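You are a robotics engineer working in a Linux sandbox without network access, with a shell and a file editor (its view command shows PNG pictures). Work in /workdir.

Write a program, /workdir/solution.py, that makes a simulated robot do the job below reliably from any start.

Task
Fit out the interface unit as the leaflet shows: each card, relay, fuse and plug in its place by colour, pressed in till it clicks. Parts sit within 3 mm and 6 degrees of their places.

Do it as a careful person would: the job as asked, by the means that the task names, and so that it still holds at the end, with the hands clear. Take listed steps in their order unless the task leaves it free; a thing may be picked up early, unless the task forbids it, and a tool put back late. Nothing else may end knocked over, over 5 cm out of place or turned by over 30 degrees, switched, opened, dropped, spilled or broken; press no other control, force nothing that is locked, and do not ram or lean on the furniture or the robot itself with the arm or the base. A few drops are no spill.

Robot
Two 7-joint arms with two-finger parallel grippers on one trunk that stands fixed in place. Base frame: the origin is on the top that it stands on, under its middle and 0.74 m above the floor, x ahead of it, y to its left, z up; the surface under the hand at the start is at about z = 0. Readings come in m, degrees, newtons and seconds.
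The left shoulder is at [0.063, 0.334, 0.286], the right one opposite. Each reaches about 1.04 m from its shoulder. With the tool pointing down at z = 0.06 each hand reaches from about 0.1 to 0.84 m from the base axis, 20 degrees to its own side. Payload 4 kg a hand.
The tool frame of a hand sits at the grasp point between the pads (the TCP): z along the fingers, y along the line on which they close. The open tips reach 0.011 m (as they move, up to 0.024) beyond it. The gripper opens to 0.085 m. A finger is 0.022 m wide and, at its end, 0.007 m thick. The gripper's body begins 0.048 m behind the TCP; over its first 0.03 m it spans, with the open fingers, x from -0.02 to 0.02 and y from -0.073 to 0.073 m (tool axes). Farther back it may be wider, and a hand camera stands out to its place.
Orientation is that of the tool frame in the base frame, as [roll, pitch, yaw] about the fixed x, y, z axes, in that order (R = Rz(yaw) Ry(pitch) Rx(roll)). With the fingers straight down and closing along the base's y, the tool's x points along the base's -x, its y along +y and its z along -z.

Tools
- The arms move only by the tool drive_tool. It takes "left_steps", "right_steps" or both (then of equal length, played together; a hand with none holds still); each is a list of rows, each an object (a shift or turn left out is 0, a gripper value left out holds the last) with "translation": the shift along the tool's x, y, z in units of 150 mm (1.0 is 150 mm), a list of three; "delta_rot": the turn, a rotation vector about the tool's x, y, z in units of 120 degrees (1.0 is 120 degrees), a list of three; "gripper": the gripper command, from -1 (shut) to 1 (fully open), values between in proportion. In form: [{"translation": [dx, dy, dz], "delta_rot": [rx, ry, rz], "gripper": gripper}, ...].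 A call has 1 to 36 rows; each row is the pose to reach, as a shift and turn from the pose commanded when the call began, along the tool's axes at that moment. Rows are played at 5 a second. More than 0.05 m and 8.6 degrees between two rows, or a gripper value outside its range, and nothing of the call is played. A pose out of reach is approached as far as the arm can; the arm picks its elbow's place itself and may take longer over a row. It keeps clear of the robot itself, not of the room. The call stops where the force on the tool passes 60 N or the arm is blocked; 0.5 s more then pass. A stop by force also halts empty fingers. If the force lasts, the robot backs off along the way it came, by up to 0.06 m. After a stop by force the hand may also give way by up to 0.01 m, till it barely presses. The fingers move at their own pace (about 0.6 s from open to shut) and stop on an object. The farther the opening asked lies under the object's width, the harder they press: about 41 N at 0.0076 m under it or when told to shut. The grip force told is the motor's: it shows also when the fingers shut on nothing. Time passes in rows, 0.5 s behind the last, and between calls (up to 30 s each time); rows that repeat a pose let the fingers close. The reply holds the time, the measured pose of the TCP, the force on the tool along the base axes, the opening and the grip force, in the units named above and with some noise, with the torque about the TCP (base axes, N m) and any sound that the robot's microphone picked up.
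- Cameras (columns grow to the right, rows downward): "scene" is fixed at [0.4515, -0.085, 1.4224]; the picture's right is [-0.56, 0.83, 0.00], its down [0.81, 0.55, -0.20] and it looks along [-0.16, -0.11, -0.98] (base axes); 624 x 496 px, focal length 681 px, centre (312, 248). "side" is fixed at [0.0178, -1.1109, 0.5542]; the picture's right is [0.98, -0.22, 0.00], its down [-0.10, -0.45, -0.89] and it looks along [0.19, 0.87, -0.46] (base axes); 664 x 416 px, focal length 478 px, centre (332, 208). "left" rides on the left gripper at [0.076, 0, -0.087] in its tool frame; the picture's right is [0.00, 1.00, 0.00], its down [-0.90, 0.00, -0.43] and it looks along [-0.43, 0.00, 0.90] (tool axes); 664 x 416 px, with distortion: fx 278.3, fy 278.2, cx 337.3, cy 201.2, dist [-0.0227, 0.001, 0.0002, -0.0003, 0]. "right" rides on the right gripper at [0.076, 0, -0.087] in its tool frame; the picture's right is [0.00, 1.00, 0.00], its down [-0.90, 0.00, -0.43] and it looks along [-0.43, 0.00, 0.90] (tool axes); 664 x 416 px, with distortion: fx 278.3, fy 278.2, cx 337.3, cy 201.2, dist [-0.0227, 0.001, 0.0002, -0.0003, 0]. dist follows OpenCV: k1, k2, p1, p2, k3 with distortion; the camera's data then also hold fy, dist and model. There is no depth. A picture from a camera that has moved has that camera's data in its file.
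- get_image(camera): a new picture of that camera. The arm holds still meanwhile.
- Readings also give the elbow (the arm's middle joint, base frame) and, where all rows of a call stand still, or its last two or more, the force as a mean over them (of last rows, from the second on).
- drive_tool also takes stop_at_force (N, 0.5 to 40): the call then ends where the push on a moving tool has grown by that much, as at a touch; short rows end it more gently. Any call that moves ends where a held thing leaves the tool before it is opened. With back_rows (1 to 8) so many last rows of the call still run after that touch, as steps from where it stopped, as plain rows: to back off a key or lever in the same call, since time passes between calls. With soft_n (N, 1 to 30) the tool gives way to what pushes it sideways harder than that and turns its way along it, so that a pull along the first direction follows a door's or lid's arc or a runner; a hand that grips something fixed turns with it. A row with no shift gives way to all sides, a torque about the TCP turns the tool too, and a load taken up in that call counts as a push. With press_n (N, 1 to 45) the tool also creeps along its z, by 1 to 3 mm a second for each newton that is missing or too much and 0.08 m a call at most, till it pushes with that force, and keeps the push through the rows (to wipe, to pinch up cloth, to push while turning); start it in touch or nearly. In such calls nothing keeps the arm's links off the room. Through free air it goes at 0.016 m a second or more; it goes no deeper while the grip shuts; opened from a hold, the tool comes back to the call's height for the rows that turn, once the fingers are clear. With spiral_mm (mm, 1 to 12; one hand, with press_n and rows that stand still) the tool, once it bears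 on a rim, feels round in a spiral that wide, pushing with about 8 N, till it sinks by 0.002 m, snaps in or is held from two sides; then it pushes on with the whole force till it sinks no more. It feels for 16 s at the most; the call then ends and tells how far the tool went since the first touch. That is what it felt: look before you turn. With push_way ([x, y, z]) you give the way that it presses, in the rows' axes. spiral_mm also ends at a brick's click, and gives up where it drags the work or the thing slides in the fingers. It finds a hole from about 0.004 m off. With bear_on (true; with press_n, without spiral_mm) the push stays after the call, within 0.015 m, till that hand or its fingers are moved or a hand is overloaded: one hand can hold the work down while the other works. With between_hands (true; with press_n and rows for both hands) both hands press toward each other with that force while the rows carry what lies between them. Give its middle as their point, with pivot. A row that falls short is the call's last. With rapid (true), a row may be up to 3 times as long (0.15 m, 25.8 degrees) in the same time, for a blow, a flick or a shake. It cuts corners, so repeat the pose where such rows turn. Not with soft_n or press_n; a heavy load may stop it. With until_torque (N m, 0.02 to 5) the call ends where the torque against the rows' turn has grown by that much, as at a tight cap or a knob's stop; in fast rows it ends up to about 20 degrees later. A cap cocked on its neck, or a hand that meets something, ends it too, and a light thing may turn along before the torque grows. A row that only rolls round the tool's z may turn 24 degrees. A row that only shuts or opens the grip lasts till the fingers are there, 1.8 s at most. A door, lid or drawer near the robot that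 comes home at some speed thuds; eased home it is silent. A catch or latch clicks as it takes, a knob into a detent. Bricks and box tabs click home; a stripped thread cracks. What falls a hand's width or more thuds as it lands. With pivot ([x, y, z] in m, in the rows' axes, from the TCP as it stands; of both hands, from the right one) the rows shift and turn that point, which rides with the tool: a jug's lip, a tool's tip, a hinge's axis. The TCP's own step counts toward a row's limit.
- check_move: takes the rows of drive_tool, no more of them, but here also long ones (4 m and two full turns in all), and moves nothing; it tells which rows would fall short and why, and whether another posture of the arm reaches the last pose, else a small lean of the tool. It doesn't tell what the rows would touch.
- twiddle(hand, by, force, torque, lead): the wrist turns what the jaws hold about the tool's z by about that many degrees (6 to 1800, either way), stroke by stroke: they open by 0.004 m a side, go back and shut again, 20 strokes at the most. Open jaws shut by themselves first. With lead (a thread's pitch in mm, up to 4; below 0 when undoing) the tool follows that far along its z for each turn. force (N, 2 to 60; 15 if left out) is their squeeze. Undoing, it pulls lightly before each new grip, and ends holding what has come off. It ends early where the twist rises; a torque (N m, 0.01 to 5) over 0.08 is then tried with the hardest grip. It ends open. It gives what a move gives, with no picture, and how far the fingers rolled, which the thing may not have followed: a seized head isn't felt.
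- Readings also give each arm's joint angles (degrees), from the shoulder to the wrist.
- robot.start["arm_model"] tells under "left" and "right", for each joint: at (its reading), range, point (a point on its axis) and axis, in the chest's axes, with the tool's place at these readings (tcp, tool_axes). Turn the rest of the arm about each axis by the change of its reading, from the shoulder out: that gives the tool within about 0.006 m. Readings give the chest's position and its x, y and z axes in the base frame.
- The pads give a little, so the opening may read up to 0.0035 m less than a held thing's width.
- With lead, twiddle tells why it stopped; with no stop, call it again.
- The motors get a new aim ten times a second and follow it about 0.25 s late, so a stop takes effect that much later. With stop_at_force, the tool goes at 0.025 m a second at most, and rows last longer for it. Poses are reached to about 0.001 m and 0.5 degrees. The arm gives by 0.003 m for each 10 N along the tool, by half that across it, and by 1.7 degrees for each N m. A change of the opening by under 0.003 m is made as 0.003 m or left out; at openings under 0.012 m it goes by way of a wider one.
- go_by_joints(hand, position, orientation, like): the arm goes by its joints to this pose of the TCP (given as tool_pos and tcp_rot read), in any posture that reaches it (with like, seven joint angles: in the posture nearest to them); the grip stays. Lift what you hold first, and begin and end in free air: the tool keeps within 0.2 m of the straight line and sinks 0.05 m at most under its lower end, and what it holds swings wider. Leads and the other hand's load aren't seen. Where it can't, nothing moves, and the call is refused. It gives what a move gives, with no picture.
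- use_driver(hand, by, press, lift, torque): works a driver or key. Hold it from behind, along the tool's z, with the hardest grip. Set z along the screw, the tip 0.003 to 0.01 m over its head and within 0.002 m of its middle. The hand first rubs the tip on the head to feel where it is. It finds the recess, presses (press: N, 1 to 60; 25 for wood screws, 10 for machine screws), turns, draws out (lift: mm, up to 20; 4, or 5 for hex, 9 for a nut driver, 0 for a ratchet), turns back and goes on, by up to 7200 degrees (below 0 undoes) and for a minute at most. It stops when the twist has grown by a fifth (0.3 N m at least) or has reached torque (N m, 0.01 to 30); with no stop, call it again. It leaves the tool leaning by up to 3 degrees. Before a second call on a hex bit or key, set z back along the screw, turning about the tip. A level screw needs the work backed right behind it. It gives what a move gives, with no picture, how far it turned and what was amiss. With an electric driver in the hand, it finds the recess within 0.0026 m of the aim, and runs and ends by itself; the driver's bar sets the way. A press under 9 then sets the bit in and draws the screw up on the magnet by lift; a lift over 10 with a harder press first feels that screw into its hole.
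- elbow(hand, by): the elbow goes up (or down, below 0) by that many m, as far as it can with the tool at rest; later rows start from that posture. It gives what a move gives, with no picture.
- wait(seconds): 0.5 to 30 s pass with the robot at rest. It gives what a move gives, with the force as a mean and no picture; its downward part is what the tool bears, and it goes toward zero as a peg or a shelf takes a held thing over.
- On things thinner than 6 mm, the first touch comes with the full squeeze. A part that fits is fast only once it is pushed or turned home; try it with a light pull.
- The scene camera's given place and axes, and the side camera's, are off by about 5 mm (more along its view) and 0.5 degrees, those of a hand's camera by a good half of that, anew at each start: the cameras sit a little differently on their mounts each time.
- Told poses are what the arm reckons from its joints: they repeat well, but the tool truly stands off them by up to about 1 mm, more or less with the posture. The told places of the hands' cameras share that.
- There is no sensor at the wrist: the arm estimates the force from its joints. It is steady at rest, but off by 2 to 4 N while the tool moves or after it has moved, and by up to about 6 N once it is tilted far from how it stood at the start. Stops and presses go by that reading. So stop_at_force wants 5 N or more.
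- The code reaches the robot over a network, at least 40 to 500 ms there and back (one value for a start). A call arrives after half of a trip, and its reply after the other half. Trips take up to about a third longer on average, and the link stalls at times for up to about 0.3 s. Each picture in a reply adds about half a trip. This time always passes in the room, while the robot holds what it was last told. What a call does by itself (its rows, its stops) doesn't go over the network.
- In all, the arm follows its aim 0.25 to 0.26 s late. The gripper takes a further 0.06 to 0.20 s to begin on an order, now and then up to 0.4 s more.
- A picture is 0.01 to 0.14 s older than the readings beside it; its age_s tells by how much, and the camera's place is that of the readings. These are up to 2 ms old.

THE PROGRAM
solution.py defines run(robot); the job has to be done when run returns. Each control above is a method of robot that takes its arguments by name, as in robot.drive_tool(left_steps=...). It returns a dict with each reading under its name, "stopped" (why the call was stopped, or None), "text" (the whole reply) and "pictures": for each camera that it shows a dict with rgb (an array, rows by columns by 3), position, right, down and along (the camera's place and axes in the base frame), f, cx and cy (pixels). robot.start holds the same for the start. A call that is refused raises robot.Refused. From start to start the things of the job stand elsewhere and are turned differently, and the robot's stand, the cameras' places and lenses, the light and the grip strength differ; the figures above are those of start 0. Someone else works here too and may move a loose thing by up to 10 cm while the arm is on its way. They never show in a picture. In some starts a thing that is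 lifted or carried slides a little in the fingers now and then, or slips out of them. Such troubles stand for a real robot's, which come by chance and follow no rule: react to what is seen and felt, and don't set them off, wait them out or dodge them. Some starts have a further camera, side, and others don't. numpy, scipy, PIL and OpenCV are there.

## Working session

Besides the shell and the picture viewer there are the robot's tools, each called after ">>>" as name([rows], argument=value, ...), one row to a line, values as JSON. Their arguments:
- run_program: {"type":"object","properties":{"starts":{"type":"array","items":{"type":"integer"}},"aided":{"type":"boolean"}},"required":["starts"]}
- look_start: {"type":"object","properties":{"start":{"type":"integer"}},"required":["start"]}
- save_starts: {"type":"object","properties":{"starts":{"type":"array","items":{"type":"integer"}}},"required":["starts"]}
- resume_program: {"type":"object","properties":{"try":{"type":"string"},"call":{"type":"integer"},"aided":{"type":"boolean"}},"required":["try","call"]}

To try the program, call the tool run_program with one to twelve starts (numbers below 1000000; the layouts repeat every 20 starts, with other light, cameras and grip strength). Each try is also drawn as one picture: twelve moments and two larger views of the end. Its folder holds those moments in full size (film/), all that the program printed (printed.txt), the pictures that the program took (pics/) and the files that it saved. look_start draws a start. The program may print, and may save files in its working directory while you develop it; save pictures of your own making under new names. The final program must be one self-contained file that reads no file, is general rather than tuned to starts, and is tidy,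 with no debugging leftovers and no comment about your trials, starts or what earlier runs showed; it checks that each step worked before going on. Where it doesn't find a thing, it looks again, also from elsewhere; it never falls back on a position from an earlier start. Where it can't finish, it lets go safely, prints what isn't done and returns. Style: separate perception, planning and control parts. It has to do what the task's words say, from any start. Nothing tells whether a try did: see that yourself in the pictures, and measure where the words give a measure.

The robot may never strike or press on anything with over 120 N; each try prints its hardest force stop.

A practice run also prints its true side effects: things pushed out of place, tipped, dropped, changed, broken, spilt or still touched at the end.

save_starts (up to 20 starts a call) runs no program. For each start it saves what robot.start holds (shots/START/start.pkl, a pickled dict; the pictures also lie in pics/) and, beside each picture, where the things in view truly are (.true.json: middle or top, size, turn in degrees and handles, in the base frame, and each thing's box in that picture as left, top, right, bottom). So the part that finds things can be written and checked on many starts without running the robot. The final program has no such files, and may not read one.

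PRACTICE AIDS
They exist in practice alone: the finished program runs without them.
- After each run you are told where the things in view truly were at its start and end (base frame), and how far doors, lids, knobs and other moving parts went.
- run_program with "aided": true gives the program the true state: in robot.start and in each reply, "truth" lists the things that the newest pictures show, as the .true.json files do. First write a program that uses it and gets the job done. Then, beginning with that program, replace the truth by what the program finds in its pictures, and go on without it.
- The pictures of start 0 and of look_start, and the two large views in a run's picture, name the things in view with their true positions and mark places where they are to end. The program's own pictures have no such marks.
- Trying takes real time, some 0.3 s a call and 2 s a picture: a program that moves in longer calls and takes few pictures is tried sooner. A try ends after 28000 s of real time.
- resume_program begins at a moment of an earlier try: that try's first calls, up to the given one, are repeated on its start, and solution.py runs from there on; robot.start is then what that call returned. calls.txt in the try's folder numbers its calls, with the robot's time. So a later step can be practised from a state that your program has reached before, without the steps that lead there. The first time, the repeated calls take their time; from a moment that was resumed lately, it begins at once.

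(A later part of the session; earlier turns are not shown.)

```bash
cd /workdir; ls; wc -l dev/src/*.py; cat dev/src/00_head.py dev/src/10_models.py
```

```text
dev
pics
runs
shots
solution.py
start0
view
   210 dev/src/00_head.py
   200 dev/src/10_models.py
    80 dev/src/20_view.py
   165 dev/src/21_colour.py
   110 dev/src/22_fit.py
   236 dev/src/23_find.py
   163 dev/src/30_kin.py
    41 dev/src/32_look.py
   209 dev/src/33_grip.py
   148 dev/src/40_arm.py
   144 dev/src/41_crew.py
   147 dev/src/42_survey.py
    95 dev/src/50_job.py
  1948 total
"""Fit out the interface unit as its leaflet shows.

The program surveys the bench with the hand cameras, calibrates them on the unit, reads the leaflet and then fits
the cards, relays, fuses and plugs in the leaflet's order. Each part is found by fitting a box model to pictures,
taken with a grip that is clear both where it lies and where it goes, and pressed in until it clicks.

Lengths are in millimetres and angles in degrees; a pose is a 4 x 4 matrix in the base frame.
"""
import heapq
import itertools
from collections import Counter
from dataclasses import dataclass, field, replace
from functools import cached_property, lru_cache, partial

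import cv2
import numpy as np
from scipy.optimize import least_squares, linear_sum_assignment
from scipy.spatial.transform import Rotation

# ======================================================================================================================
# Geometry
# ======================================================================================================================

UP = np.array([0.0, 0.0, 1.0])


def pose_of(rotation=np.eye(3), position=(0, 0, 0)):
    rotation, position = np.asarray(rotation, float), np.asarray(position, float)
    pose = np.zeros(np.broadcast_shapes(rotation.shape[:-2], position.shape[:-1]) + (4, 4))
    pose[..., :3, :3], pose[..., :3, 3], pose[..., 3, 3] = rotation, position, 1
    return pose


def shift(x=0.0, y=0.0, z=0.0):
    return pose_of(position=(x, y, z))


def turn(axis, degrees):
    angles = np.asarray(degrees, float)
    matrices = Rotation.from_euler(axis, angles.reshape(-1, 1), degrees=True).as_matrix()
    return pose_of(matrices.reshape(angles.shape + (3, 3)))


def flat_pose(x, y, yaw):
    return shift(x, y) @ turn("z", yaw)


def heading(pose):
    return np.degrees(np.arctan2(pose[1, 0], pose[0, 0]))


def swivelled(pose, angles):
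    """The pose turned about the vertical through its origin, once for each angle."""
    return shift(*pose[:3, 3]) @ turn("z", angles) @ pose_of(pose[:3, :3])


def twist(vector):
    """The pose of a small motion, given as a shift and a rotation vector."""
    return pose_of(Rotation.from_rotvec(vector[..., 3:], degrees=True).as_matrix(), vector[..., :3])


def twist_of(pose):
    return np.r_[pose[:3, 3], Rotation.from_matrix(pose[:3, :3]).as_rotvec(degrees=True)]


def inverse(pose):
    back = np.swapaxes(pose[..., :3, :3], -1, -2)
    return pose_of(back, -(back @ pose[..., :3, 3:])[..., 0])


def apply(pose, points):
    return np.asarray(points, float) @ pose[:3, :3].T + pose[:3, 3]


def raised(pose, height):
    return shift(z=height) @ pose


def unit(vectors):
    return vectors / (np.linalg.norm(vectors, axis=-1, keepdims=True) + 1e-12)


def angles_to(ways, way):
    return np.degrees(np.arccos(np.clip(ways @ unit(way), -1, 1)))


def difference(a, b):
    """Distance and angle between two poses."""
    step = twist_of(inverse(a) @ b)
    return np.linalg.norm(step[:3]), np.linalg.norm(step[3:])


def ramp(values, low, high):
    return np.clip((values - low) / (high - low), 0, 1)


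class Solids:
    """A set of boxes, each with a pose, half sizes and a radius by which it is rounded out."""

    def __init__(self, poses=(), half=(), radius=0.0):
        self.poses = np.asarray(poses, float).reshape(-1, 4, 4)
        self.half = np.asarray(half, float).reshape(-1, 3)
        self.radius = np.broadcast_to(np.asarray(radius, float), len(self.half))

    def __add__(self, other):
        return Solids(np.r_[self.poses, other.poses], np.r_[self.half, other.half], np.r_[self.radius, other.radius])

    def __len__(self):
        return len(self.half)

    def __getitem__(self, index):
        return Solids(self.poses[index], self.half[index], self.radius[index])

    def at(self, pose):
        """The boxes moved by a pose, or a copy of them for each of a column of poses."""
        copies = pose.size // 16
        return Solids(pose @ self.poses, np.tile(self.half, (copies, 1)), np.tile(self.radius, copies))

    def grown(self, margin):
        return Solids(self.poses, self.half, self.radius + margin)

    def near(self, point, distance):
        local = ((point - self.poses[:, :3, 3])[:, None] @ self.poses[:, :3, :3])[:, 0]
        return self[np.linalg.norm(local - np.clip(local, -self.half, self.half), axis=1) < distance + self.radius]

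    def corners(self):
        signs = np.array(list(itertools.product((-1, 1), repeat=3)))
        local = signs * (self.half + self.radius[:, None])[:, None]
        return local @ np.swapaxes(self.poses[:, :3, :3], 1, 2) + self.poses[:, None, :3, 3]

    def surface(self):
        """Points spread over all faces, with their normals, the area each stands for and the box it belongs to."""
        face = np.array(list(itertools.product(np.linspace(-0.8, 0.8, 5), np.linspace(-0.8, 0.8, 5), (-1, 1))))
        local = np.concatenate([np.roll(face, turns, axis=1) for turns in range(3)])
        outward, axes = np.trunc(local), np.swapaxes(self.poses[:, :3, :3], 1, 2)
        points = (local * self.half[:, None]) @ axes + self.poses[:, None, :3, 3]
        areas = np.where(outward == 0, 0.4 * self.half[:, None], 1).prod(-1)
        return points.reshape(-1, 3), (outward @ axes).reshape(-1, 3), areas.ravel(), np.arange(areas.size) // len(local)

    def entries(self, eyes, ways):
        """For each box and each ray, how many of its ways the ray goes from its eye till it enters the box, or inf."""
        rotations, half = self.poses[:, :3, :3], (self.half + self.radius[:, None] - 0.15)[:, None]
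        starts = ((eyes - self.poses[:, None, :3, 3]) @ rotations).astype(np.float32)
        rates = 1 / ((ways @ rotations).astype(np.float32) + np.float32(1e-12))
        spans, middles = half.astype(np.float32) * np.abs(rates), -starts * rates
        enter, leave = np.maximum.reduce((middles - spans).T), np.minimum.reduce((middles + spans).T)
        return np.where((enter < leave) & (leave > 0), enter, np.inf).T

    def depths(self, eye, points):
        """For each point, how far the first box is that the eye sees in its direction; 1 is as far as the point."""
        parts = np.array_split(points - eye, len(points) // 4000 + 1)
        return np.concatenate([self.entries(eye, ways).min(0, initial=np.inf) for ways in parts])

    def hide(self, eye, points):
        return self.depths(eye, points) < 1

    def gaps(self, poses, body, cap=40.0):
        """Least distance to a body for each row of poses (rows x boxes of the body), capped, by separating axes."""
        if len(poses) > 400:
            return np.concatenate([self.gaps(rows, body, cap) for rows in np.array_split(poses, len(poses) // 400 + 1)])
        result = np.full(len(poses), float(cap))
        if not len(self) or not len(poses):
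            return result
        centres = poses[..., :3, 3].reshape(-1, 3)
        local = (centres[None] - self.poses[:, None, :3, 3]) @ self.poses[:, :3, :3]
        outside = local - np.clip(local, -self.half[:, None], self.half[:, None])
        size = np.tile(np.linalg.norm(body.half, axis=1) + body.radius, len(poses))
        own, other = np.nonzero(np.linalg.norm(outside, axis=-1) - size - self.radius[:, None] < cap)
        row, box = np.divmod(other, len(body))
        axes = np.swapaxes(poses[row, box, :3, :3], 1, 2) @ self.poses[own, :3, :3]
        crossed = np.cross(np.eye(3)[None, :, None], axes[:, None]).reshape(-1, 9, 3)
        tests = unit(np.concatenate([np.broadcast_to(np.eye(3), axes.shape), axes, crossed,
                                     outside[own, other][:, None]], axis=1))
        apart = (np.abs(tests @ local[own, other][..., None]) - np.abs(tests) @ self.half[own][..., None]
                 - np.abs(tests @ np.swapaxes(axes, 1, 2)) @ body.half[box][..., None])[..., 0]
        apart[np.linalg.norm(tests, axis=-1) < 0.5] = -np.inf
        np.minimum.at(result, row, apart.max(1) - self.radius[own] - body.radius[box])
        return result


def box(xs, ys, zs, radius=0.0):
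    """A box from its extents; a single number stands for a size that is centred on zero."""
    limits = np.array([(-e / 2, e / 2) if np.isscalar(e) else sorted(e) for e in (xs, ys, zs)], float)
    return Solids(shift(*limits.mean(1)), np.diff(limits, axis=1)[:, 0] / 2, radius)


def joined(solids):
    return sum(solids, Solids())


def box_edges(solids):
    pairs = [(a, a | bit) for a in range(8) for bit in (1, 2, 4) if not a & bit]
    return solids.corners()[:, pairs].reshape(-1, 2, 3)


def outline(points):
    points = np.asarray(points, float)
    return np.stack([points, np.roll(points, -1, axis=0)], axis=1)


def rectangle(x, y, z, width, length):
    return outline([(x + a * width / 2, y + b * length / 2, z) for a, b in ((-1, -1), (1, -1), (1, 1), (-1, 1))])


def ring(x, y, z, radius, sides=6):
    angles = np.arange(sides) * 2 * np.pi / sides
    reach = radius / np.cos(np.pi / sides)
    return outline(np.c_[x + reach * np.cos(angles), y + reach * np.sin(angles), np.full(sides, z)])


# ======================================================================================================================
# Models of the hardware. Seen from the front of a thing, x runs to the right, y to the back and z up.
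# ======================================================================================================================

HALF_TURNS = turn("z", [0, 180])


class Shape:
    """What a thing looks like: its boxes with the finish of each, and the lines along which pictures show edges."""

    def __init__(self, boxes, edges):
        self.solids = joined(solid for solid, _ in boxes)
        self.finishes = [finish for _, finish in boxes]
        self.edges = np.concatenate(edges)


class Kind(Shape):
    """A kind of part. Its origin is under the middle of its foot, and "paint" stands for the colour of each part.

    holds: for each axis along which the fingers may close, the box that the pads can take
    spare_axis: one of these axes that is used only to pick the part up where it has fallen
    foot: how deep it goes into its socket
    entry: how far above its seat it first meets the unit, if that is not at the socket
    lift: how far it is raised before it is carried off
    lie: how far it is tipped when it lies on a wide side
    """

    def __init__(self, name, boxes, marks, holds, foot, entry=None, lift=70.0, lie=90.0, symmetric=True,
                 spare_axis=None):
        super().__init__(boxes, [box_edges(solid) for solid, _ in boxes] + marks)
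        self.name, self.holds, self.foot, self.entry, self.lift = name, holds, foot, entry or foot, lift
        self.spare_axis = spare_axis
        self.turns = HALF_TURNS if symmetric else HALF_TURNS[:1]
        self.height = self.solids.corners()[..., 2].max()
        self.middle = np.array([0, 0, self.height / 2])
        bright = self.solids[[finish in ("paint", "green") for finish in self.finishes]].surface()
        self.heart = np.average(bright[0], 0, bright[2])   # the middle of its coloured surface
        self.lyings = [self.resting(turn("y", lie) @ flip) for flip in HALF_TURNS]
        standings = [self.resting(turn("x", angle)) for angle in (0, 90, 180) if symmetric]
        self.perches = [rest @ flip for rest in standings for flip in HALF_TURNS]   # on a narrow side
        self.rests = self.lyings[:1] + standings if symmetric else self.lyings       # all that look different

    def cue(self, colour):
        """The colours by which a part of this kind stands out."""
        return tuple(sorted({colour, *self.finishes} & set(PAINTS)))

    def alike(self, a, b):
        """Whether two poses show the part turned about the same way."""
        return any(np.sum((a @ flip)[:3, :3] * b[:3, :3]) > 1 + 2 * np.cos(np.radians(25)) for flip in self.turns)

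    def distinct(self, poses, count):
        """The first of the poses that are all turned differently."""
        chosen = []
        for pose in poses:
            if len(chosen) < count and not any(self.alike(pose, other) for other in chosen):
                chosen.append(pose)
        return chosen

    def resting(self, rotation):
        """The pose in which the part, turned so, rests on the bench with its middle over the origin."""
        pose = rotation @ shift(*-self.middle)
        return raised(pose, -self.solids.at(pose).corners()[..., 2].min())


RELAY = Kind("relay", [(box(12, 18, (0, 8)), "dark"), (box(21, 28, (8, 12)), "dark"), (box(21, 28, (12, 44)), "paint")],
             [rectangle(0, 0, 44, 9, 14)], foot=8,
             holds={0: box(21, 28, (8, 44)), 1: box(21, 28, (8, 44)), 2: box(12, 18, (0, 44))})
FUSE = Kind("fuse", [(box(4, 24, (0, 10)), "grey"), (box(9, 29, (10, 29)), "paint"), (box(11, 30, (29, 32)), "paint")],
            [], foot=10, lie=87, holds={0: box(11, 30, (10, 32)), 1: box(9, 30, (10, 32)), 2: box(4, 24, (0, 32))})
PLUG = Kind("plug", [(box(8, 24, (0, 9)), "paint"), (box(15, 27, (9, 28)), "paint")],
            [ring(0, 5 * i, 28.5, 1.9, 4) for i in range(-2, 3)], foot=9,
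            holds={0: box(15, 27, (9, 28)), 1: box(15, 27, (9, 28)), 2: box(8, 24, (0, 28))})
CARD = Kind("card", [(box(6, (-22, 34), (0, 8)), "grey"), (box(10, (-28, 40), (8, 18)), "grey"),
                     (box(1.6, 100, (11, 98)), "green"), (box(24, 120, (98, 100.5)), "paint"),
                     (box(18, (-48, -18), (100.5, 101.1)), "dark"), (box(14, 30, (100.5, 120.5)), "paint")],
            [ring(0, y, 101, 2.6) for y in (-55, 55)], foot=8, entry=83, lift=140, lie=85.5, symmetric=False,
            holds=dict.fromkeys((0, 1), box(14, 30, (100.5, 120.5))), spare_axis=0)

# The sockets of the unit in the order of the leaflet: the kind each takes and the pose of a part that sits home in it.
CAGE_X, CAGE_TOP, CAGE_PITCH = -92.0, 110.0, 25.4
ROW_X, RELAY_Y, FUSE_Y = (20, 60, 100, 140), 34.0, -40.0
SOCKETS = ([(CARD, shift(CAGE_X + CAGE_PITCH * i, 0, 16)) for i in range(-2, 3)]
           + [(RELAY, shift(x, RELAY_Y, 24)) for x in ROW_X]
           + [(FUSE, shift(x, FUSE_Y, 16)) for x in ROW_X[:2]]
           + [(PLUG, shift(x, FUSE_Y, 17)) for x in ROW_X[2:]])
COLOURS = {CARD: ("red", "white", "yellow", "green", "blue"), RELAY: ("orange", "orange", "purple", "purple"),
           FUSE: ("pink", "teal"), PLUG: ("green", "green")}


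def make_unit():
    boxes = [(box(324, 148, (0, 10)), "grey"), (box((CAGE_X - 66, CAGE_X + 66), 120, (10, 24)), "dark")]
    edges = [rectangle(0, 0, 10, 324, 148)]
    for i, x in enumerate(ROW_X):
        boxes += [(box((x - 14, x + 14), (RELAY_Y - 32, RELAY_Y + 32), (16, 32)), "dark"),
                  (box((x - 10, x + 10), (FUSE_Y - 19, FUSE_Y + 19), (10, 26)), "dark" if i < 2 else None)]
        edges += [rectangle(x, RELAY_Y, 32, 27.9, 63.8), rectangle(x, RELAY_Y, 32, 12.7, 18.7),
                  rectangle(x, FUSE_Y, 26, 19.8, 37.7), rectangle(x, FUSE_Y, 26, 4.5 if i < 2 else 8.5, 24.5)]
        edges += [ring(x + dx, RELAY_Y + dy, 33, 2.8) for dx in (-8, 0, 8) for dy in (-25, 25)]
    for side in (-1, 1):
        rail = box((CAGE_X - 66, CAGE_X + 66), (54.5 * side, 64 * side), (98, CAGE_TOP))
        boxes += [(box((CAGE_X + 66 * side, CAGE_X + 68.5 * side), 132, (10, CAGE_TOP)), None), (rail, "grey")]
        boxes += [(box(8.8, (47 * side, 54 * side), (24, 108)).at(shift(seat[0, 3])), "dark") for _, seat in SOCKETS[:5]]
        edges.append(box_edges(rail))
    return Shape(boxes, edges + [rectangle(seat[0, 3], 6, 24, 6.6, 56.6) for _, seat in SOCKETS[:5]])


UNIT = make_unit()
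BACKPLANE = box((CAGE_X - 66, CAGE_X + 66), 120, (10, 24))
UNIT_BULK = (box(324, 148, (0, 10)) + box(22, 190, (0, 8)) + box((CAGE_X - 69, CAGE_X + 69), 132, (0, CAGE_TOP))
             + box((0, 160), 36, (0, 18)).at(shift(0, RELAY_Y))
             + joined(box(28, 64, (0, 33)).at(shift(x, RELAY_Y)) + box(20, 38, (0, 26)).at(shift(x, FUSE_Y)) for x in ROW_X))

# The holder for the small parts, with the pose of a part that stands in each pocket.
HOLDER_TOP = 16.0
POCKETS = [(kind, shift(x, y, HOLDER_TOP - kind.foot))
           for y, kinds in ((32, [RELAY] * 4), (-32, [PLUG, FUSE] * 2)) for x, kind in zip((-69, -23, 23, 69), kinds)]
HOLDER = Shape([(box(190, 120, (0, HOLDER_TOP)), "paint")],
               [box_edges(box(190, 120, (0, HOLDER_TOP)))]
               + [rectangle(*seat[:2, 3], HOLDER_TOP, *(2 * kind.solids.half[0, :2] + 2)) for kind, seat in POCKETS])

# The rack for the cards, with the pose of a card in each slot.
SLOTS = [shift(40 * i, 0, 6) for i in range(-2, 3)]
RACK_BULK = box(200, 120, (0, 40))


def rack_with_cards(slots):
    boxes = [(CARD.solids[i].at(slot), finish) for slot in slots for i, finish in ((2, None), (3, "paint"))]
    return Shape([(RACK_BULK, None if len(slots) > 3 else "rose")] + boxes,
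                 [box_edges(RACK_BULK)] + [box_edges(CARD.solids[3].at(slot)) for slot in slots])


# The leaflet on its stand, with the origin under the middle of its lower edge. On the sheet, y runs up the page.
SHEET = turn("x", 60.5)
PLAN = SHEET @ shift(151.5, 68)   # the drawing of the finished unit from above
PLAN_SCALE = 0.279
LEAFLET = Shape([(box(xs, ys, (-1, 0)).at(SHEET), finish) for xs, ys, finish in (
                    ((0, 210), (0, 36), "grey"), ((106, 197), (47, 89), "ink"), ((10, 50), (58, 95), "ink"),
                    ((55, 210), (96, 125), "grey"), ((-210, 0), (0, 130), "grey"))]
                + [(box(420, (-30, -6), (-1, 0)), "bench")]
                + [(box((215 * side, 240 * side), (-30, 40), (-1, 0)), "bench") for side in (-1, 1)],
                [apply(SHEET, rectangle(0, 148.5, 0.2, 420, 297)),
                 apply(PLAN, rectangle(0, 0, 0.2, 324 * PLAN_SCALE, 148 * PLAN_SCALE))]
                + [apply(SHEET, [[(x, 10, 0.2), (x, 287, 0.2)]]) for x in range(-200, 201, 100)])
LEAFLET_BULK = box(424, (-3, 302), (-60, 2)).at(SHEET) + box(424, (60, 196), (0, 100)) + box(424, (130, 196), (0, 250))

# The bench as seen from the unit, which is bolted to its middle: its top, the wall at its left and the rail at its back.
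BENCH_TOP = box(4000, 4000, (-100, 0))
BENCH_AREA = ((-590, 590), (-400, 370))
BENCH_BORDERS = box((-1200, -610), 3000, (0, 1500)) + box(3000, (380, 800), (0, 300))

# Room that is kept free while the things on the bench have not been located.
ROOM_FOR_SMALL_PARTS = box(4000, 4000, (0, 55))
ROOM_FOR_ANYTHING = box(4000, 4000, (0, 135)) + box(4000, (0, 310), (-300, 0)).at(shift(0, 60) @ SHEET)

# The robot's own fixed parts: the two shoulder columns and the mast between them, behind which no arm may reach.
ROBOT_BULK = (joined(box(0, (y, y), (0, 290), 52).at(shift(60)) for y in (-330, 330))
              + joined(box(70, 70, (0, 50), 2).at(turn("z", yaw)) + box(96, 40, (0, 50), 2).at(turn("z", 2 * yaw))
                       for yaw in (0, 45))
              + box((-115, 78), 56, (50, 112)) + box((-600, 0), 0, (0, 1100), 24).at(shift(z=100) @ turn("y", -13.5)))

CAMERA_MOUNT = pose_of(np.array([[0, 1, 0], [-0.903, 0, -0.4297], [-0.4297, 0, 0.903]]).T, (76.4, 0, -87))
PAD_WIDTH, PAD_LENGTH, FULL_OPENING = 22.0, 38.0, 85.0


def finger_tip(opening):
    """How far the finger tips reach beyond the TCP; they swing on links as they open."""
    return 24 - 57 + np.sqrt(57 ** 2 - (opening / 2 - 6) ** 2)


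def fingers(opening, closed_to=None):
    """Pads and finger backs, swept from one opening to a narrower one."""
    inner = opening if closed_to is None else closed_to
    near, far = finger_tip(opening) - PAD_LENGTH, finger_tip(inner)
    return joined(box(PAD_WIDTH, (side * inner / 2, side * (opening / 2 + 7)), (near, far))
                  + box(16, (side * (inner / 2 + 7), side * (opening / 2 + 14)), (near, far - 6)) for side in (-1, 1))


def finger_links(opening):
    """The palm, and the bars between the hinges of both fingers."""

    def bar(start, end, width):
        (y, z), (dy, dz) = np.add(start, end) / 2, np.subtract(end, start)
        return box(width - 6, 6, np.hypot(dy, dz) + 6, 3.5).at(shift(0, y, z) @ turn("x", np.degrees(np.arctan2(-dy, dz))))

    half, level = opening / 2, finger_tip(opening) - 47
    inner, outer, wide = (half + 6, level), (half + 22, level), 56 + half / 3
    knuckle = wide, level - np.sqrt(56 ** 2 - (wide - outer[0]) ** 2)
    bars = bar(inner, outer, 28) + bar(outer, knuckle, 26) + bar(inner, (13, -83), 39) + bar(knuckle, (31, -88), 22)
    return joined(bars.at(flip) for flip in HALF_TURNS) + box(40, 78, (-105, -48))


HAND_BODY = (box(50, 50, (-186, -117), 14) + box((-59, -35), 38, (-126, -84)) + box((35, 86), 96, (-180, -130))
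             + box(28, 28, (-28, 0)).at(CAMERA_MOUNT) + box(0, 0, (-310, -200), 46))


def hand_bulk(opening, closed_to=None):
    """Everything from the wrist on, with more room kept around the parts that are farther from the finger tips."""
    return fingers(opening, closed_to) + finger_links(opening).grown(1.5) + HAND_BODY.grown(4)
```

```bash
cd /workdir; cat dev/src/20_view.py dev/src/21_colour.py dev/src/22_fit.py
```

```text
# ======================================================================================================================
# Perception: pictures
# ======================================================================================================================


def camera_pose(picture):
    axes = np.array([picture["right"], picture["down"], picture["along"]], float).T
    return pose_of(Rotation.from_matrix(axes).as_matrix(), 1000 * np.array(picture["position"], float))


@dataclass(eq=False)
class Camera:
    """What is learnt about a hand camera: its lens, how it truly sits on its mount, and its colour cast."""
    focal: np.ndarray
    centre: np.ndarray
    distortion: np.ndarray
    size: np.ndarray
    correction: np.ndarray = field(default_factory=lambda: np.eye(4))
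    gains: np.ndarray = field(default_factory=lambda: np.ones(3))

    @classmethod
    def of(cls, picture):
        return cls(np.array([picture["f"], picture.get("fy", picture["f"])]),
                   np.array([picture["cx"], picture["cy"]]) - 0.5, np.array(picture.get("dist", np.zeros(5))),
                   np.array(picture["rgb"].shape[1::-1]))

    def pixels(self, points):
        """Where points given in the camera's frame show; those far outside the picture are kept outside."""
        x, y = np.moveaxis(np.clip(points[..., :2] / np.maximum(points[..., 2:], 1e-3), -2, 2), -1, 0)
        k1, k2, p1, p2, k3 = self.distortion
        r2 = x * x + y * y
        stretch = 1 + r2 * (k1 + r2 * (k2 + r2 * k3))
        return self.centre + self.focal * np.stack([x * stretch + 2 * p1 * x * y + p2 * (r2 + 2 * x * x),
                                                    y * stretch + 2 * p2 * x * y + p1 * (r2 + 2 * y * y)], axis=-1)

    def frames(self, pixels, border=0):
        return ((pixels >= border) & (pixels <= self.size - 1 - border)).all(-1)


@dataclass(eq=False)
class View:
    """A picture from a hand camera, with the hand as it stood."""
    camera: Camera
    image: np.ndarray
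    told_pose: np.ndarray
    tool: np.ndarray
    opening: float
    likenesses: dict = field(default_factory=dict)

    @property
    def pose(self):
        return self.told_pose @ self.camera.correction

    @property
    def eye(self):
        return self.pose[:3, 3]

    @cached_property
    def hand(self):
        return (fingers(self.opening) + finger_links(self.opening)).at(self.tool)

    def colours(self):
        """Hue, saturation and brightness of each pixel, with the colour cast and the exposure taken out."""
        smooth = cv2.GaussianBlur(self.image.astype(np.float32), (0, 0), 0.6) * self.camera.gains.astype(np.float32)
        hue, saturation, brightness = cv2.split(cv2.cvtColor(smooth, cv2.COLOR_RGB2HSV))
        return hue, saturation, brightness / np.percentile(brightness[::4, ::4], 75)

    def pixels(self, points):
        return self.camera.pixels(apply(inverse(self.pose), points))

    def sample(self, image, pixels, smooth=cv2.INTER_LINEAR):
        return cv2.remap(np.asarray(image, np.float32), pixels.astype(np.float32), None, smooth)

    def sees(self, points, blockers=Solids(), border=3):
        """For each point, whether it is in the picture and hidden neither by the hand nor by the blockers."""
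        seen = self.camera.frames(self.pixels(points), border)
        seen[seen] = ~(self.hand.grown(1.5) + blockers).hide(self.eye, points[seen])
        return seen


# ======================================================================================================================
# Perception: colours, and searching for a shape by them
# ======================================================================================================================

BENCH_TINT = np.array([0.05, 0.0, -0.11])   # log of the bench top's red, green and blue over its green, in white light
# The hue of each paint, and the saturation from which on a pixel is clearly not the bench or something grey.
PAINTS = {"red": (2, 0.4), "orange": (27, 0.45), "yellow": (51, 0.45), "green": (134, 0.18), "teal": (183, 0.2),
          "blue": (218, 0.35), "purple": (263, 0.2), "pink": (331, 0.36), "rose": (336, 0.16)}


def balance_camera(view):
    """Takes the camera's colour cast from the commonest tint on the bench."""
    spots = np.array([(x, y, 0.0) for x in range(0, 440, 5) for y in range(-450, 450, 5)])
    samples = view.sample(view.image, view.pixels(spots[view.sees(spots, ROBOT_BULK)])[None])[0]
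    logs = np.log(samples[samples.max(1) < max(250, np.percentile(samples.max(1), 20))] + 1)
    tints = (logs - logs[:, 1:2])[logs[:, 1] > np.median(logs[:, 1]) - 0.3]
    crowds = [np.sum(np.linalg.norm(tints - tint, axis=1) < 0.04) for tint in tints[::20]]
    nearby = np.linalg.norm(tints - tints[::20][np.argmax(crowds)], axis=1) < 0.05
    view.camera.gains = np.exp(BENCH_TINT - tints[nearby].mean(0))


def likeness(view, finish):
    """For each pixel, how much it looks like the finish (or like any one of a tuple of them), from 0 to 1."""
    if finish not in view.likenesses:
        hue, saturation, brightness = view.colours()
        if isinstance(finish, tuple):
            values = np.max([likeness(view, one) for one in finish], axis=0)
        elif finish == "dark":
            values = ramp(brightness, 0.65, 0.48) * ramp(saturation, 0.45, 0.3)
        elif finish == "ink":
            values = np.maximum(ramp(brightness, 0.8, 0.65), ramp(saturation, 0.2, 0.3))
        elif finish in ("grey", "white"):
            values = ramp(saturation, 0.105, 0.07) * ramp(brightness, *((0.5, 0.62) if finish == "grey" else (0.85, 1.0)))
        elif finish == "bench":
            values = ramp(np.abs(hue - 42), 25, 15) * ramp(saturation, 0.07, 0.105) * ramp(saturation, 0.3, 0.22)
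        else:
            middle, least = PAINTS[finish]
            values = ramp(np.abs((hue - middle + 180) % 360 - 180), 21, 12) * ramp(saturation, 0.7 * least, least)
        view.likenesses[finish] = np.rint(255 * values).astype(np.uint8)
    return view.likenesses[finish] * np.float32(1 / 255)


def agreement(views, shape, pose, paint, blockers=Solids()):
    """The share of the shape's visible surface that has the colours it should have."""
    points, normals, areas, boxes = shape.solids.at(pose).surface()
    matching = total = 0.0
    for view in views:
        weights = areas * ramp((unit(view.eye - points) * normals).sum(1), 0.2, 1)
        weights[weights > 0] *= view.sees(points[weights > 0], blockers + shape.solids.at(pose))
        for i, finish in enumerate(shape.finishes):
            if finish:
                values = view.sample(likeness(view, paint if finish == "paint" else finish), view.pixels(points)[None])[0]
                matching, total = matching + values @ (weights * (boxes == i)), total + weights @ (boxes == i)
    return matching / (total + 1.0)


def silhouette(solids, eye, level, origin, cell, size):
    """The boxes as the eye sees them on a level plane: for each cell the index of the nearest box, or -1."""
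    corners = solids.corners()
    cells = (eye + (corners - eye) * (level - eye[2]) / (corners[..., 2:] - eye[2]))[..., :2] - origin
    image = np.zeros((size, size), np.uint8)
    order = np.lexsort((-np.linalg.norm(solids.poses[:, :3, 3] - eye, axis=1), corners[..., 2].max(1).round()))
    for i in order:
        cv2.fillConvexPoly(image, cv2.convexHull((cells[i] * 16 / cell).astype(np.int32)), int(i) + 1, shift=4)
    return image.astype(int) - 1


def search(views, shape, poses, radius, level, cell, blockers=Solids(), paint=None):
    """Slides a shape over the views, as they show a level plane, up to the radius from each of the poses.

    Returns the best match for each pose, best first, with the area (square mm) whose colours speak for it less the
    area that speaks against it.
    """
    finishes = [paint if finish == "paint" else finish for finish in shape.finishes]
    corners = np.concatenate([shape.solids.at(pose).corners().reshape(-1, 3) for pose in poses])
    centre = (corners.min(0) + corners.max(0))[:2] / 2
    half = int(1.2 * np.abs(corners[:, :2] - centre).max() / cell) + 6
    slack = np.ceil(np.broadcast_to(radius, 2) / cell).astype(int)
    axes = [centre[i] + cell * np.arange(-half - slack[i], half + slack[i] + 1) for i in range(2)]
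    spots = np.stack([*np.meshgrid(*axes), np.full((len(axes[1]), len(axes[0])), level)], axis=-1)
    scores = np.zeros((len(poses), 2 * slack[1] + 1, 2 * slack[0] + 1), np.float32)
    for view in views:
        seen = view.sees(spots.reshape(-1, 3), blockers).reshape(spots.shape[:2]).astype(np.float32)
        pixels = view.pixels(spots)
        maps = {finish: view.sample(likeness(view, finish), pixels) * seen for finish in set(finishes) - {None}}
        for score, pose in zip(scores, poses):
            drawn = silhouette(shape.solids.at(pose), view.eye, level, centre - half * cell, cell, 2 * half + 1)
            for finish, values in maps.items():
                mask = np.array([own == finish for own in finishes] + [False], np.float32)[drawn]
                score += cv2.matchTemplate(2 * values - seen, mask, cv2.TM_CCORR)
            if paint:
                covered = (drawn >= 0).astype(np.float32)
                rim = cv2.dilate(covered, np.ones((9, 9))) - covered
                score -= cv2.matchTemplate(maps[paint], rim, cv2.TM_CCORR)
    offsets = [(np.unravel_index(score.argmax(), score.shape)[::-1] - slack) * cell for score in scores]
    return sorted(((score.max() * cell ** 2 / len(views), shift(*offset) @ pose)
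                   for score, offset, pose in zip(scores, offsets, poses)), key=lambda match: -match[0])


def search_widely(views, shape, pose, radius, swivel, level, **options):
    """A wide search for a large shape, and finer ones from there, where the shape's perspective is right."""
    pose = search(views, shape, swivelled(pose, np.arange(-swivel, swivel + 1, 5)), radius, level, 5, **options)[0][1]
    pose = search(views, shape, swivelled(pose, np.arange(-8, 9, 2)), 50, level, 3, **options)[0][1]
    return search(views, shape, swivelled(pose, np.arange(-2, 2.1, 0.5)), 6, level, 2, **options)[0][1]


def unexplained(view, finish, points, lookalikes):
    """How much the view shows the finish at each point, where no known thing with that finish is in line with it."""
    values = view.sample(cv2.blur(likeness(view, finish), (3, 3)), view.pixels(points))
    values[values > 0] *= np.isinf(lookalikes.depths(view.eye, points[values > 0]))
    return values


def paint_centre(views, finish, place, size, blockers, lookalikes):
    """The middle of the space near a place that has the finish in all views; None if there is no such space."""
    cells = place + size * np.array(list(itertools.product(np.linspace(-1, 1, 31), repeat=3)))
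    cells = cells[cells[:, 2] > 0]
    seen = np.array([view.sees(cells, blockers) for view in views])
    values = np.array([unexplained(view, finish, cells[None], lookalikes)[0] for view in views])
    weights = np.where(seen, 0.1 + 0.9 * values, 0.5).prod(0) * ((values * seen > 0.3).sum(0) > 1)
    if weights.sum() < 1:
        return None
    centre = place
    for reach in size * np.array([1.5, 0.9, 0.7, 0.7]):
        centre = np.average(cells, 0, weights * np.exp(-(np.linalg.norm(cells - centre, axis=1) / reach) ** 4) + 1e-9)
    return centre


def search_freely(views, kind, colour, centre, blockers, lookalikes):
    """Poses, best first, in which a part that is turned any way about the centre explains the colours in the views."""
    finishes = [colour if finish == "paint" else finish for finish in kind.finishes]
    disc = np.array([(x, y, 0) for x in range(-11, 12) for y in range(-11, 12) if np.hypot(x, y) < 11.5])
    rays = []
    for view in views:
        points = centre + disc @ view.pose[:3, :3].T * kind.height / 13
        points = points[view.sees(points)]
        values = [2 * view.sample(cv2.blur(likeness(view, finish), (3, 3)), view.pixels(points)[None])[0] - 1
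                  if finish else np.zeros(len(points)) for finish in finishes]
        worth = np.array([0.4 if finish in ("dark", "grey") else 1.0 for finish in finishes])[:, None]
        worth = worth * np.where(np.isinf(lookalikes.depths(view.eye, points)) | (np.array(values) < 0), 1, 0.2)
        rays.append((view.eye, points - view.eye, blockers.depths(view.eye, points), values * worth))

    def score(poses):
        total = 0
        for eye, ways, limits, values in rays:
            entries = kind.solids.at(poses[:, None]).entries(eye, ways).reshape(len(poses), len(values), -1)
            total += (values[entries.argmin(1), np.arange(len(ways))] * (entries.min(1) < limits)).sum(1)
        return total

    dice = np.random.default_rng(0)
    turns = Rotation.from_quat(dice.normal(size=(1200, 4))).as_matrix()
    poses = pose_of(turns, centre) @ shift(*-kind.heart)
    scores = np.concatenate([score(some) for some in np.array_split(poses, 40)])
    for count, spread in ((50, 1.0), (40, 0.8), (30, 0.6), (20, 0.5), (14, 0.4), (10, 0.3), (8, 0.2), (8, 0.15)):
        best, poses, scores = kind.distinct(poses[np.argsort(-scores)], count), [], []
        for pose in best:
            steps = dice.normal(size=(30, 6)) * spread * np.repeat([kind.height / 11, 12], 3)
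            tried = np.r_[pose[None], pose @ shift(*kind.heart) @ twist(steps) @ shift(*-kind.heart)]
            values = score(tried)
            poses.append(tried[values.argmax()])
            scores.append(values.max())
        poses, scores = np.array(poses), np.array(scores)
    return poses[np.argsort(-scores)]


# ======================================================================================================================
# Perception: fitting a model to the edges in pictures
# ======================================================================================================================

MOUNT_SPREAD = np.array([2, 2, 2, 0.2, 0.2, 0.2])


@dataclass
class Fit:
    """A fitted pose, with three shares that tell how far to trust it."""
    pose: np.ndarray
    seen: float = 0.0        # of the model's edges, those in view
    support: float = 0.0     # of the edges in view, those that showed
    agreement: float = 0.0   # of the surface in view, what has the right colour

    @property
    def merit(self):
        return self.support * self.agreement


def edge_samples(view, shape, pose, blockers):
    """Points along the edges that should show in the view, their normals in the picture, and their share of all."""
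    ends = apply(pose, shape.edges)
    spans = np.diff(view.pixels(ends), axis=1)[:, 0]
    counts = np.clip(np.linalg.norm(spans, axis=1) / 3, 0, 40).round().astype(int)
    edge = np.repeat(np.arange(len(ends)), counts)
    along = (np.arange(len(edge)) - (np.cumsum(counts) - counts)[edge] + 0.75) / (counts[edge] + 0.5)
    points = ends[edge, 0] + (ends[edge, 1] - ends[edge, 0]) * along[:, None]
    facing = ~shape.solids.at(pose).hide(view.eye, points)
    points, edge = points[facing], edge[facing]
    seen = view.sees(points, blockers, 6)
    return points[seen], unit(spans[edge[seen]]) @ [[0, 1], [-1, 0]], seen.sum() / max(len(seen), 1)


def nearest_edges(view, pixels, normals, reach):
    """How far along its normal each pixel is from an edge in the picture, and how distinct that edge is (0 to 1)."""
    steps = np.arange(-reach - 1, reach + 1.01, 0.5)
    lines = pixels[:, None] + normals[:, None] * steps[:, None]
    tangents = (normals @ [[0, 1], [-1, 0]])[:, None]
    strips = np.concatenate([lines + side * tangents for side in (-1, 0, 1)], axis=1)
    profiles = np.mean(np.split(view.sample(view.image, strips, cv2.INTER_CUBIC), 3, axis=1), 0)
    slopes = np.linalg.norm(profiles[:, 2:] - profiles[:, :-2], axis=-1) / np.sqrt(3)
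    before, here, after, steps = slopes[:, :-2], slopes[:, 1:-1], slopes[:, 2:], steps[2:-2]
    merits = ((here >= before) & (here > after) & (here > 2.5)) * np.sqrt(here) * np.exp(-1.4 * (steps / reach) ** 2)
    best = np.arange(len(pixels)), merits.argmax(1)
    offsets = steps[best[1]] + 0.25 * (before - after)[best] / np.minimum((before - 2 * here + after)[best], -1e-6)
    return offsets, ramp(here[best], 2, 10) * (merits[best] > 0)


def fit_edges(views, shape, pose, frame, spread, paint=None, blockers=Solids(), reaches=(4, 2.5, 1.5)):
    """Moves a shape, along and about the axes of the frame by about the spread, until its edges lie on those seen."""
    spread = np.asarray(spread, float)
    free = np.flatnonzero(spread)
    state, result = np.zeros(6), Fit(pose)

    def place(values):
        return frame @ twist(values) @ inverse(frame) @ pose

    for reach in reaches:
        current, targets, shares = place(state), [], []
        for view in views:
            points, normals, share = edge_samples(view, shape, current, blockers)
            shares.append(share)
            if len(points):
                offsets, weights = nearest_edges(view, view.pixels(points), normals, reach)
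                goals = (view.pixels(points) * normals).sum(1) + offsets
                targets.append((view, apply(inverse(current), points), normals, goals, weights))
        if not targets:
            break

        def errors(values):
            moved = place(values)
            return np.concatenate([(view.pixels(apply(moved, points)) * normals).sum(1) - goals
                                   for view, points, normals, goals, _ in targets])

        start, weights = errors(state), np.concatenate([target[-1] for target in targets])
        slopes = np.array([errors(state + 0.01 * np.eye(6)[i]) - start for i in free]).T / 0.01
        prior, step = np.diag(spread[free] ** -2.0), np.zeros(len(free))
        for scale in reach * np.array([0.8, 0.6, 0.4, 0.3, 0.3, 0.3]):
            weighted = slopes.T * weights / (1 + ((start + slopes @ step) / scale) ** 2) ** 2
            step = np.linalg.solve(weighted @ slopes + prior, -weighted @ start - prior @ state[free])
        state[free] += step
        support = np.mean(weights * np.exp(-((start + slopes @ step) / 0.7) ** 2))
        result = Fit(place(state), max(shares), support)
    result.agreement = agreement(views, shape, result.pose, paint, blockers)
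    return result


def fit_upright(views, shape, pose, slide, swivel, rise=0.0, lean=0.0, **options):
    """Fits a shape that rests on something level: it may slide and swivel by about so much, and perhaps rise and lean."""
    return fit_edges(views, shape, pose, shift(*pose[:3, 3]), (slide, slide, rise, lean, lean, swivel), **options)


def calibrate(views, fits):
    """Corrects the mount of the views' camera so that its fits of the unit agree on one level pose, and returns that."""
    camera, points = views[0].camera, UNIT.edges.reshape(-1, 3)
    seen = [points[view.sees(apply(fit.pose, points))] for view, fit in zip(views, fits)]
    targets = [view.pixels(apply(fit.pose, own))[::6] for view, fit, own in zip(views, fits, seen)]

    def errors(values):
        camera.correction = twist(values[3:])
        return np.concatenate([(view.pixels(apply(flat_pose(*values[:3]), own[::6])) - target).ravel()
                               for view, own, target in zip(views, seen, targets)] + [values[3:] / MOUNT_SPREAD])

    first = fits[0].pose
    values = least_squares(errors, np.r_[first[:2, 3], heading(first), np.zeros(6)], loss="soft_l1").x
    misfit = np.sqrt(np.mean(errors(values)[:-6] ** 2))
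    return flat_pose(*values[:3]), misfit
```

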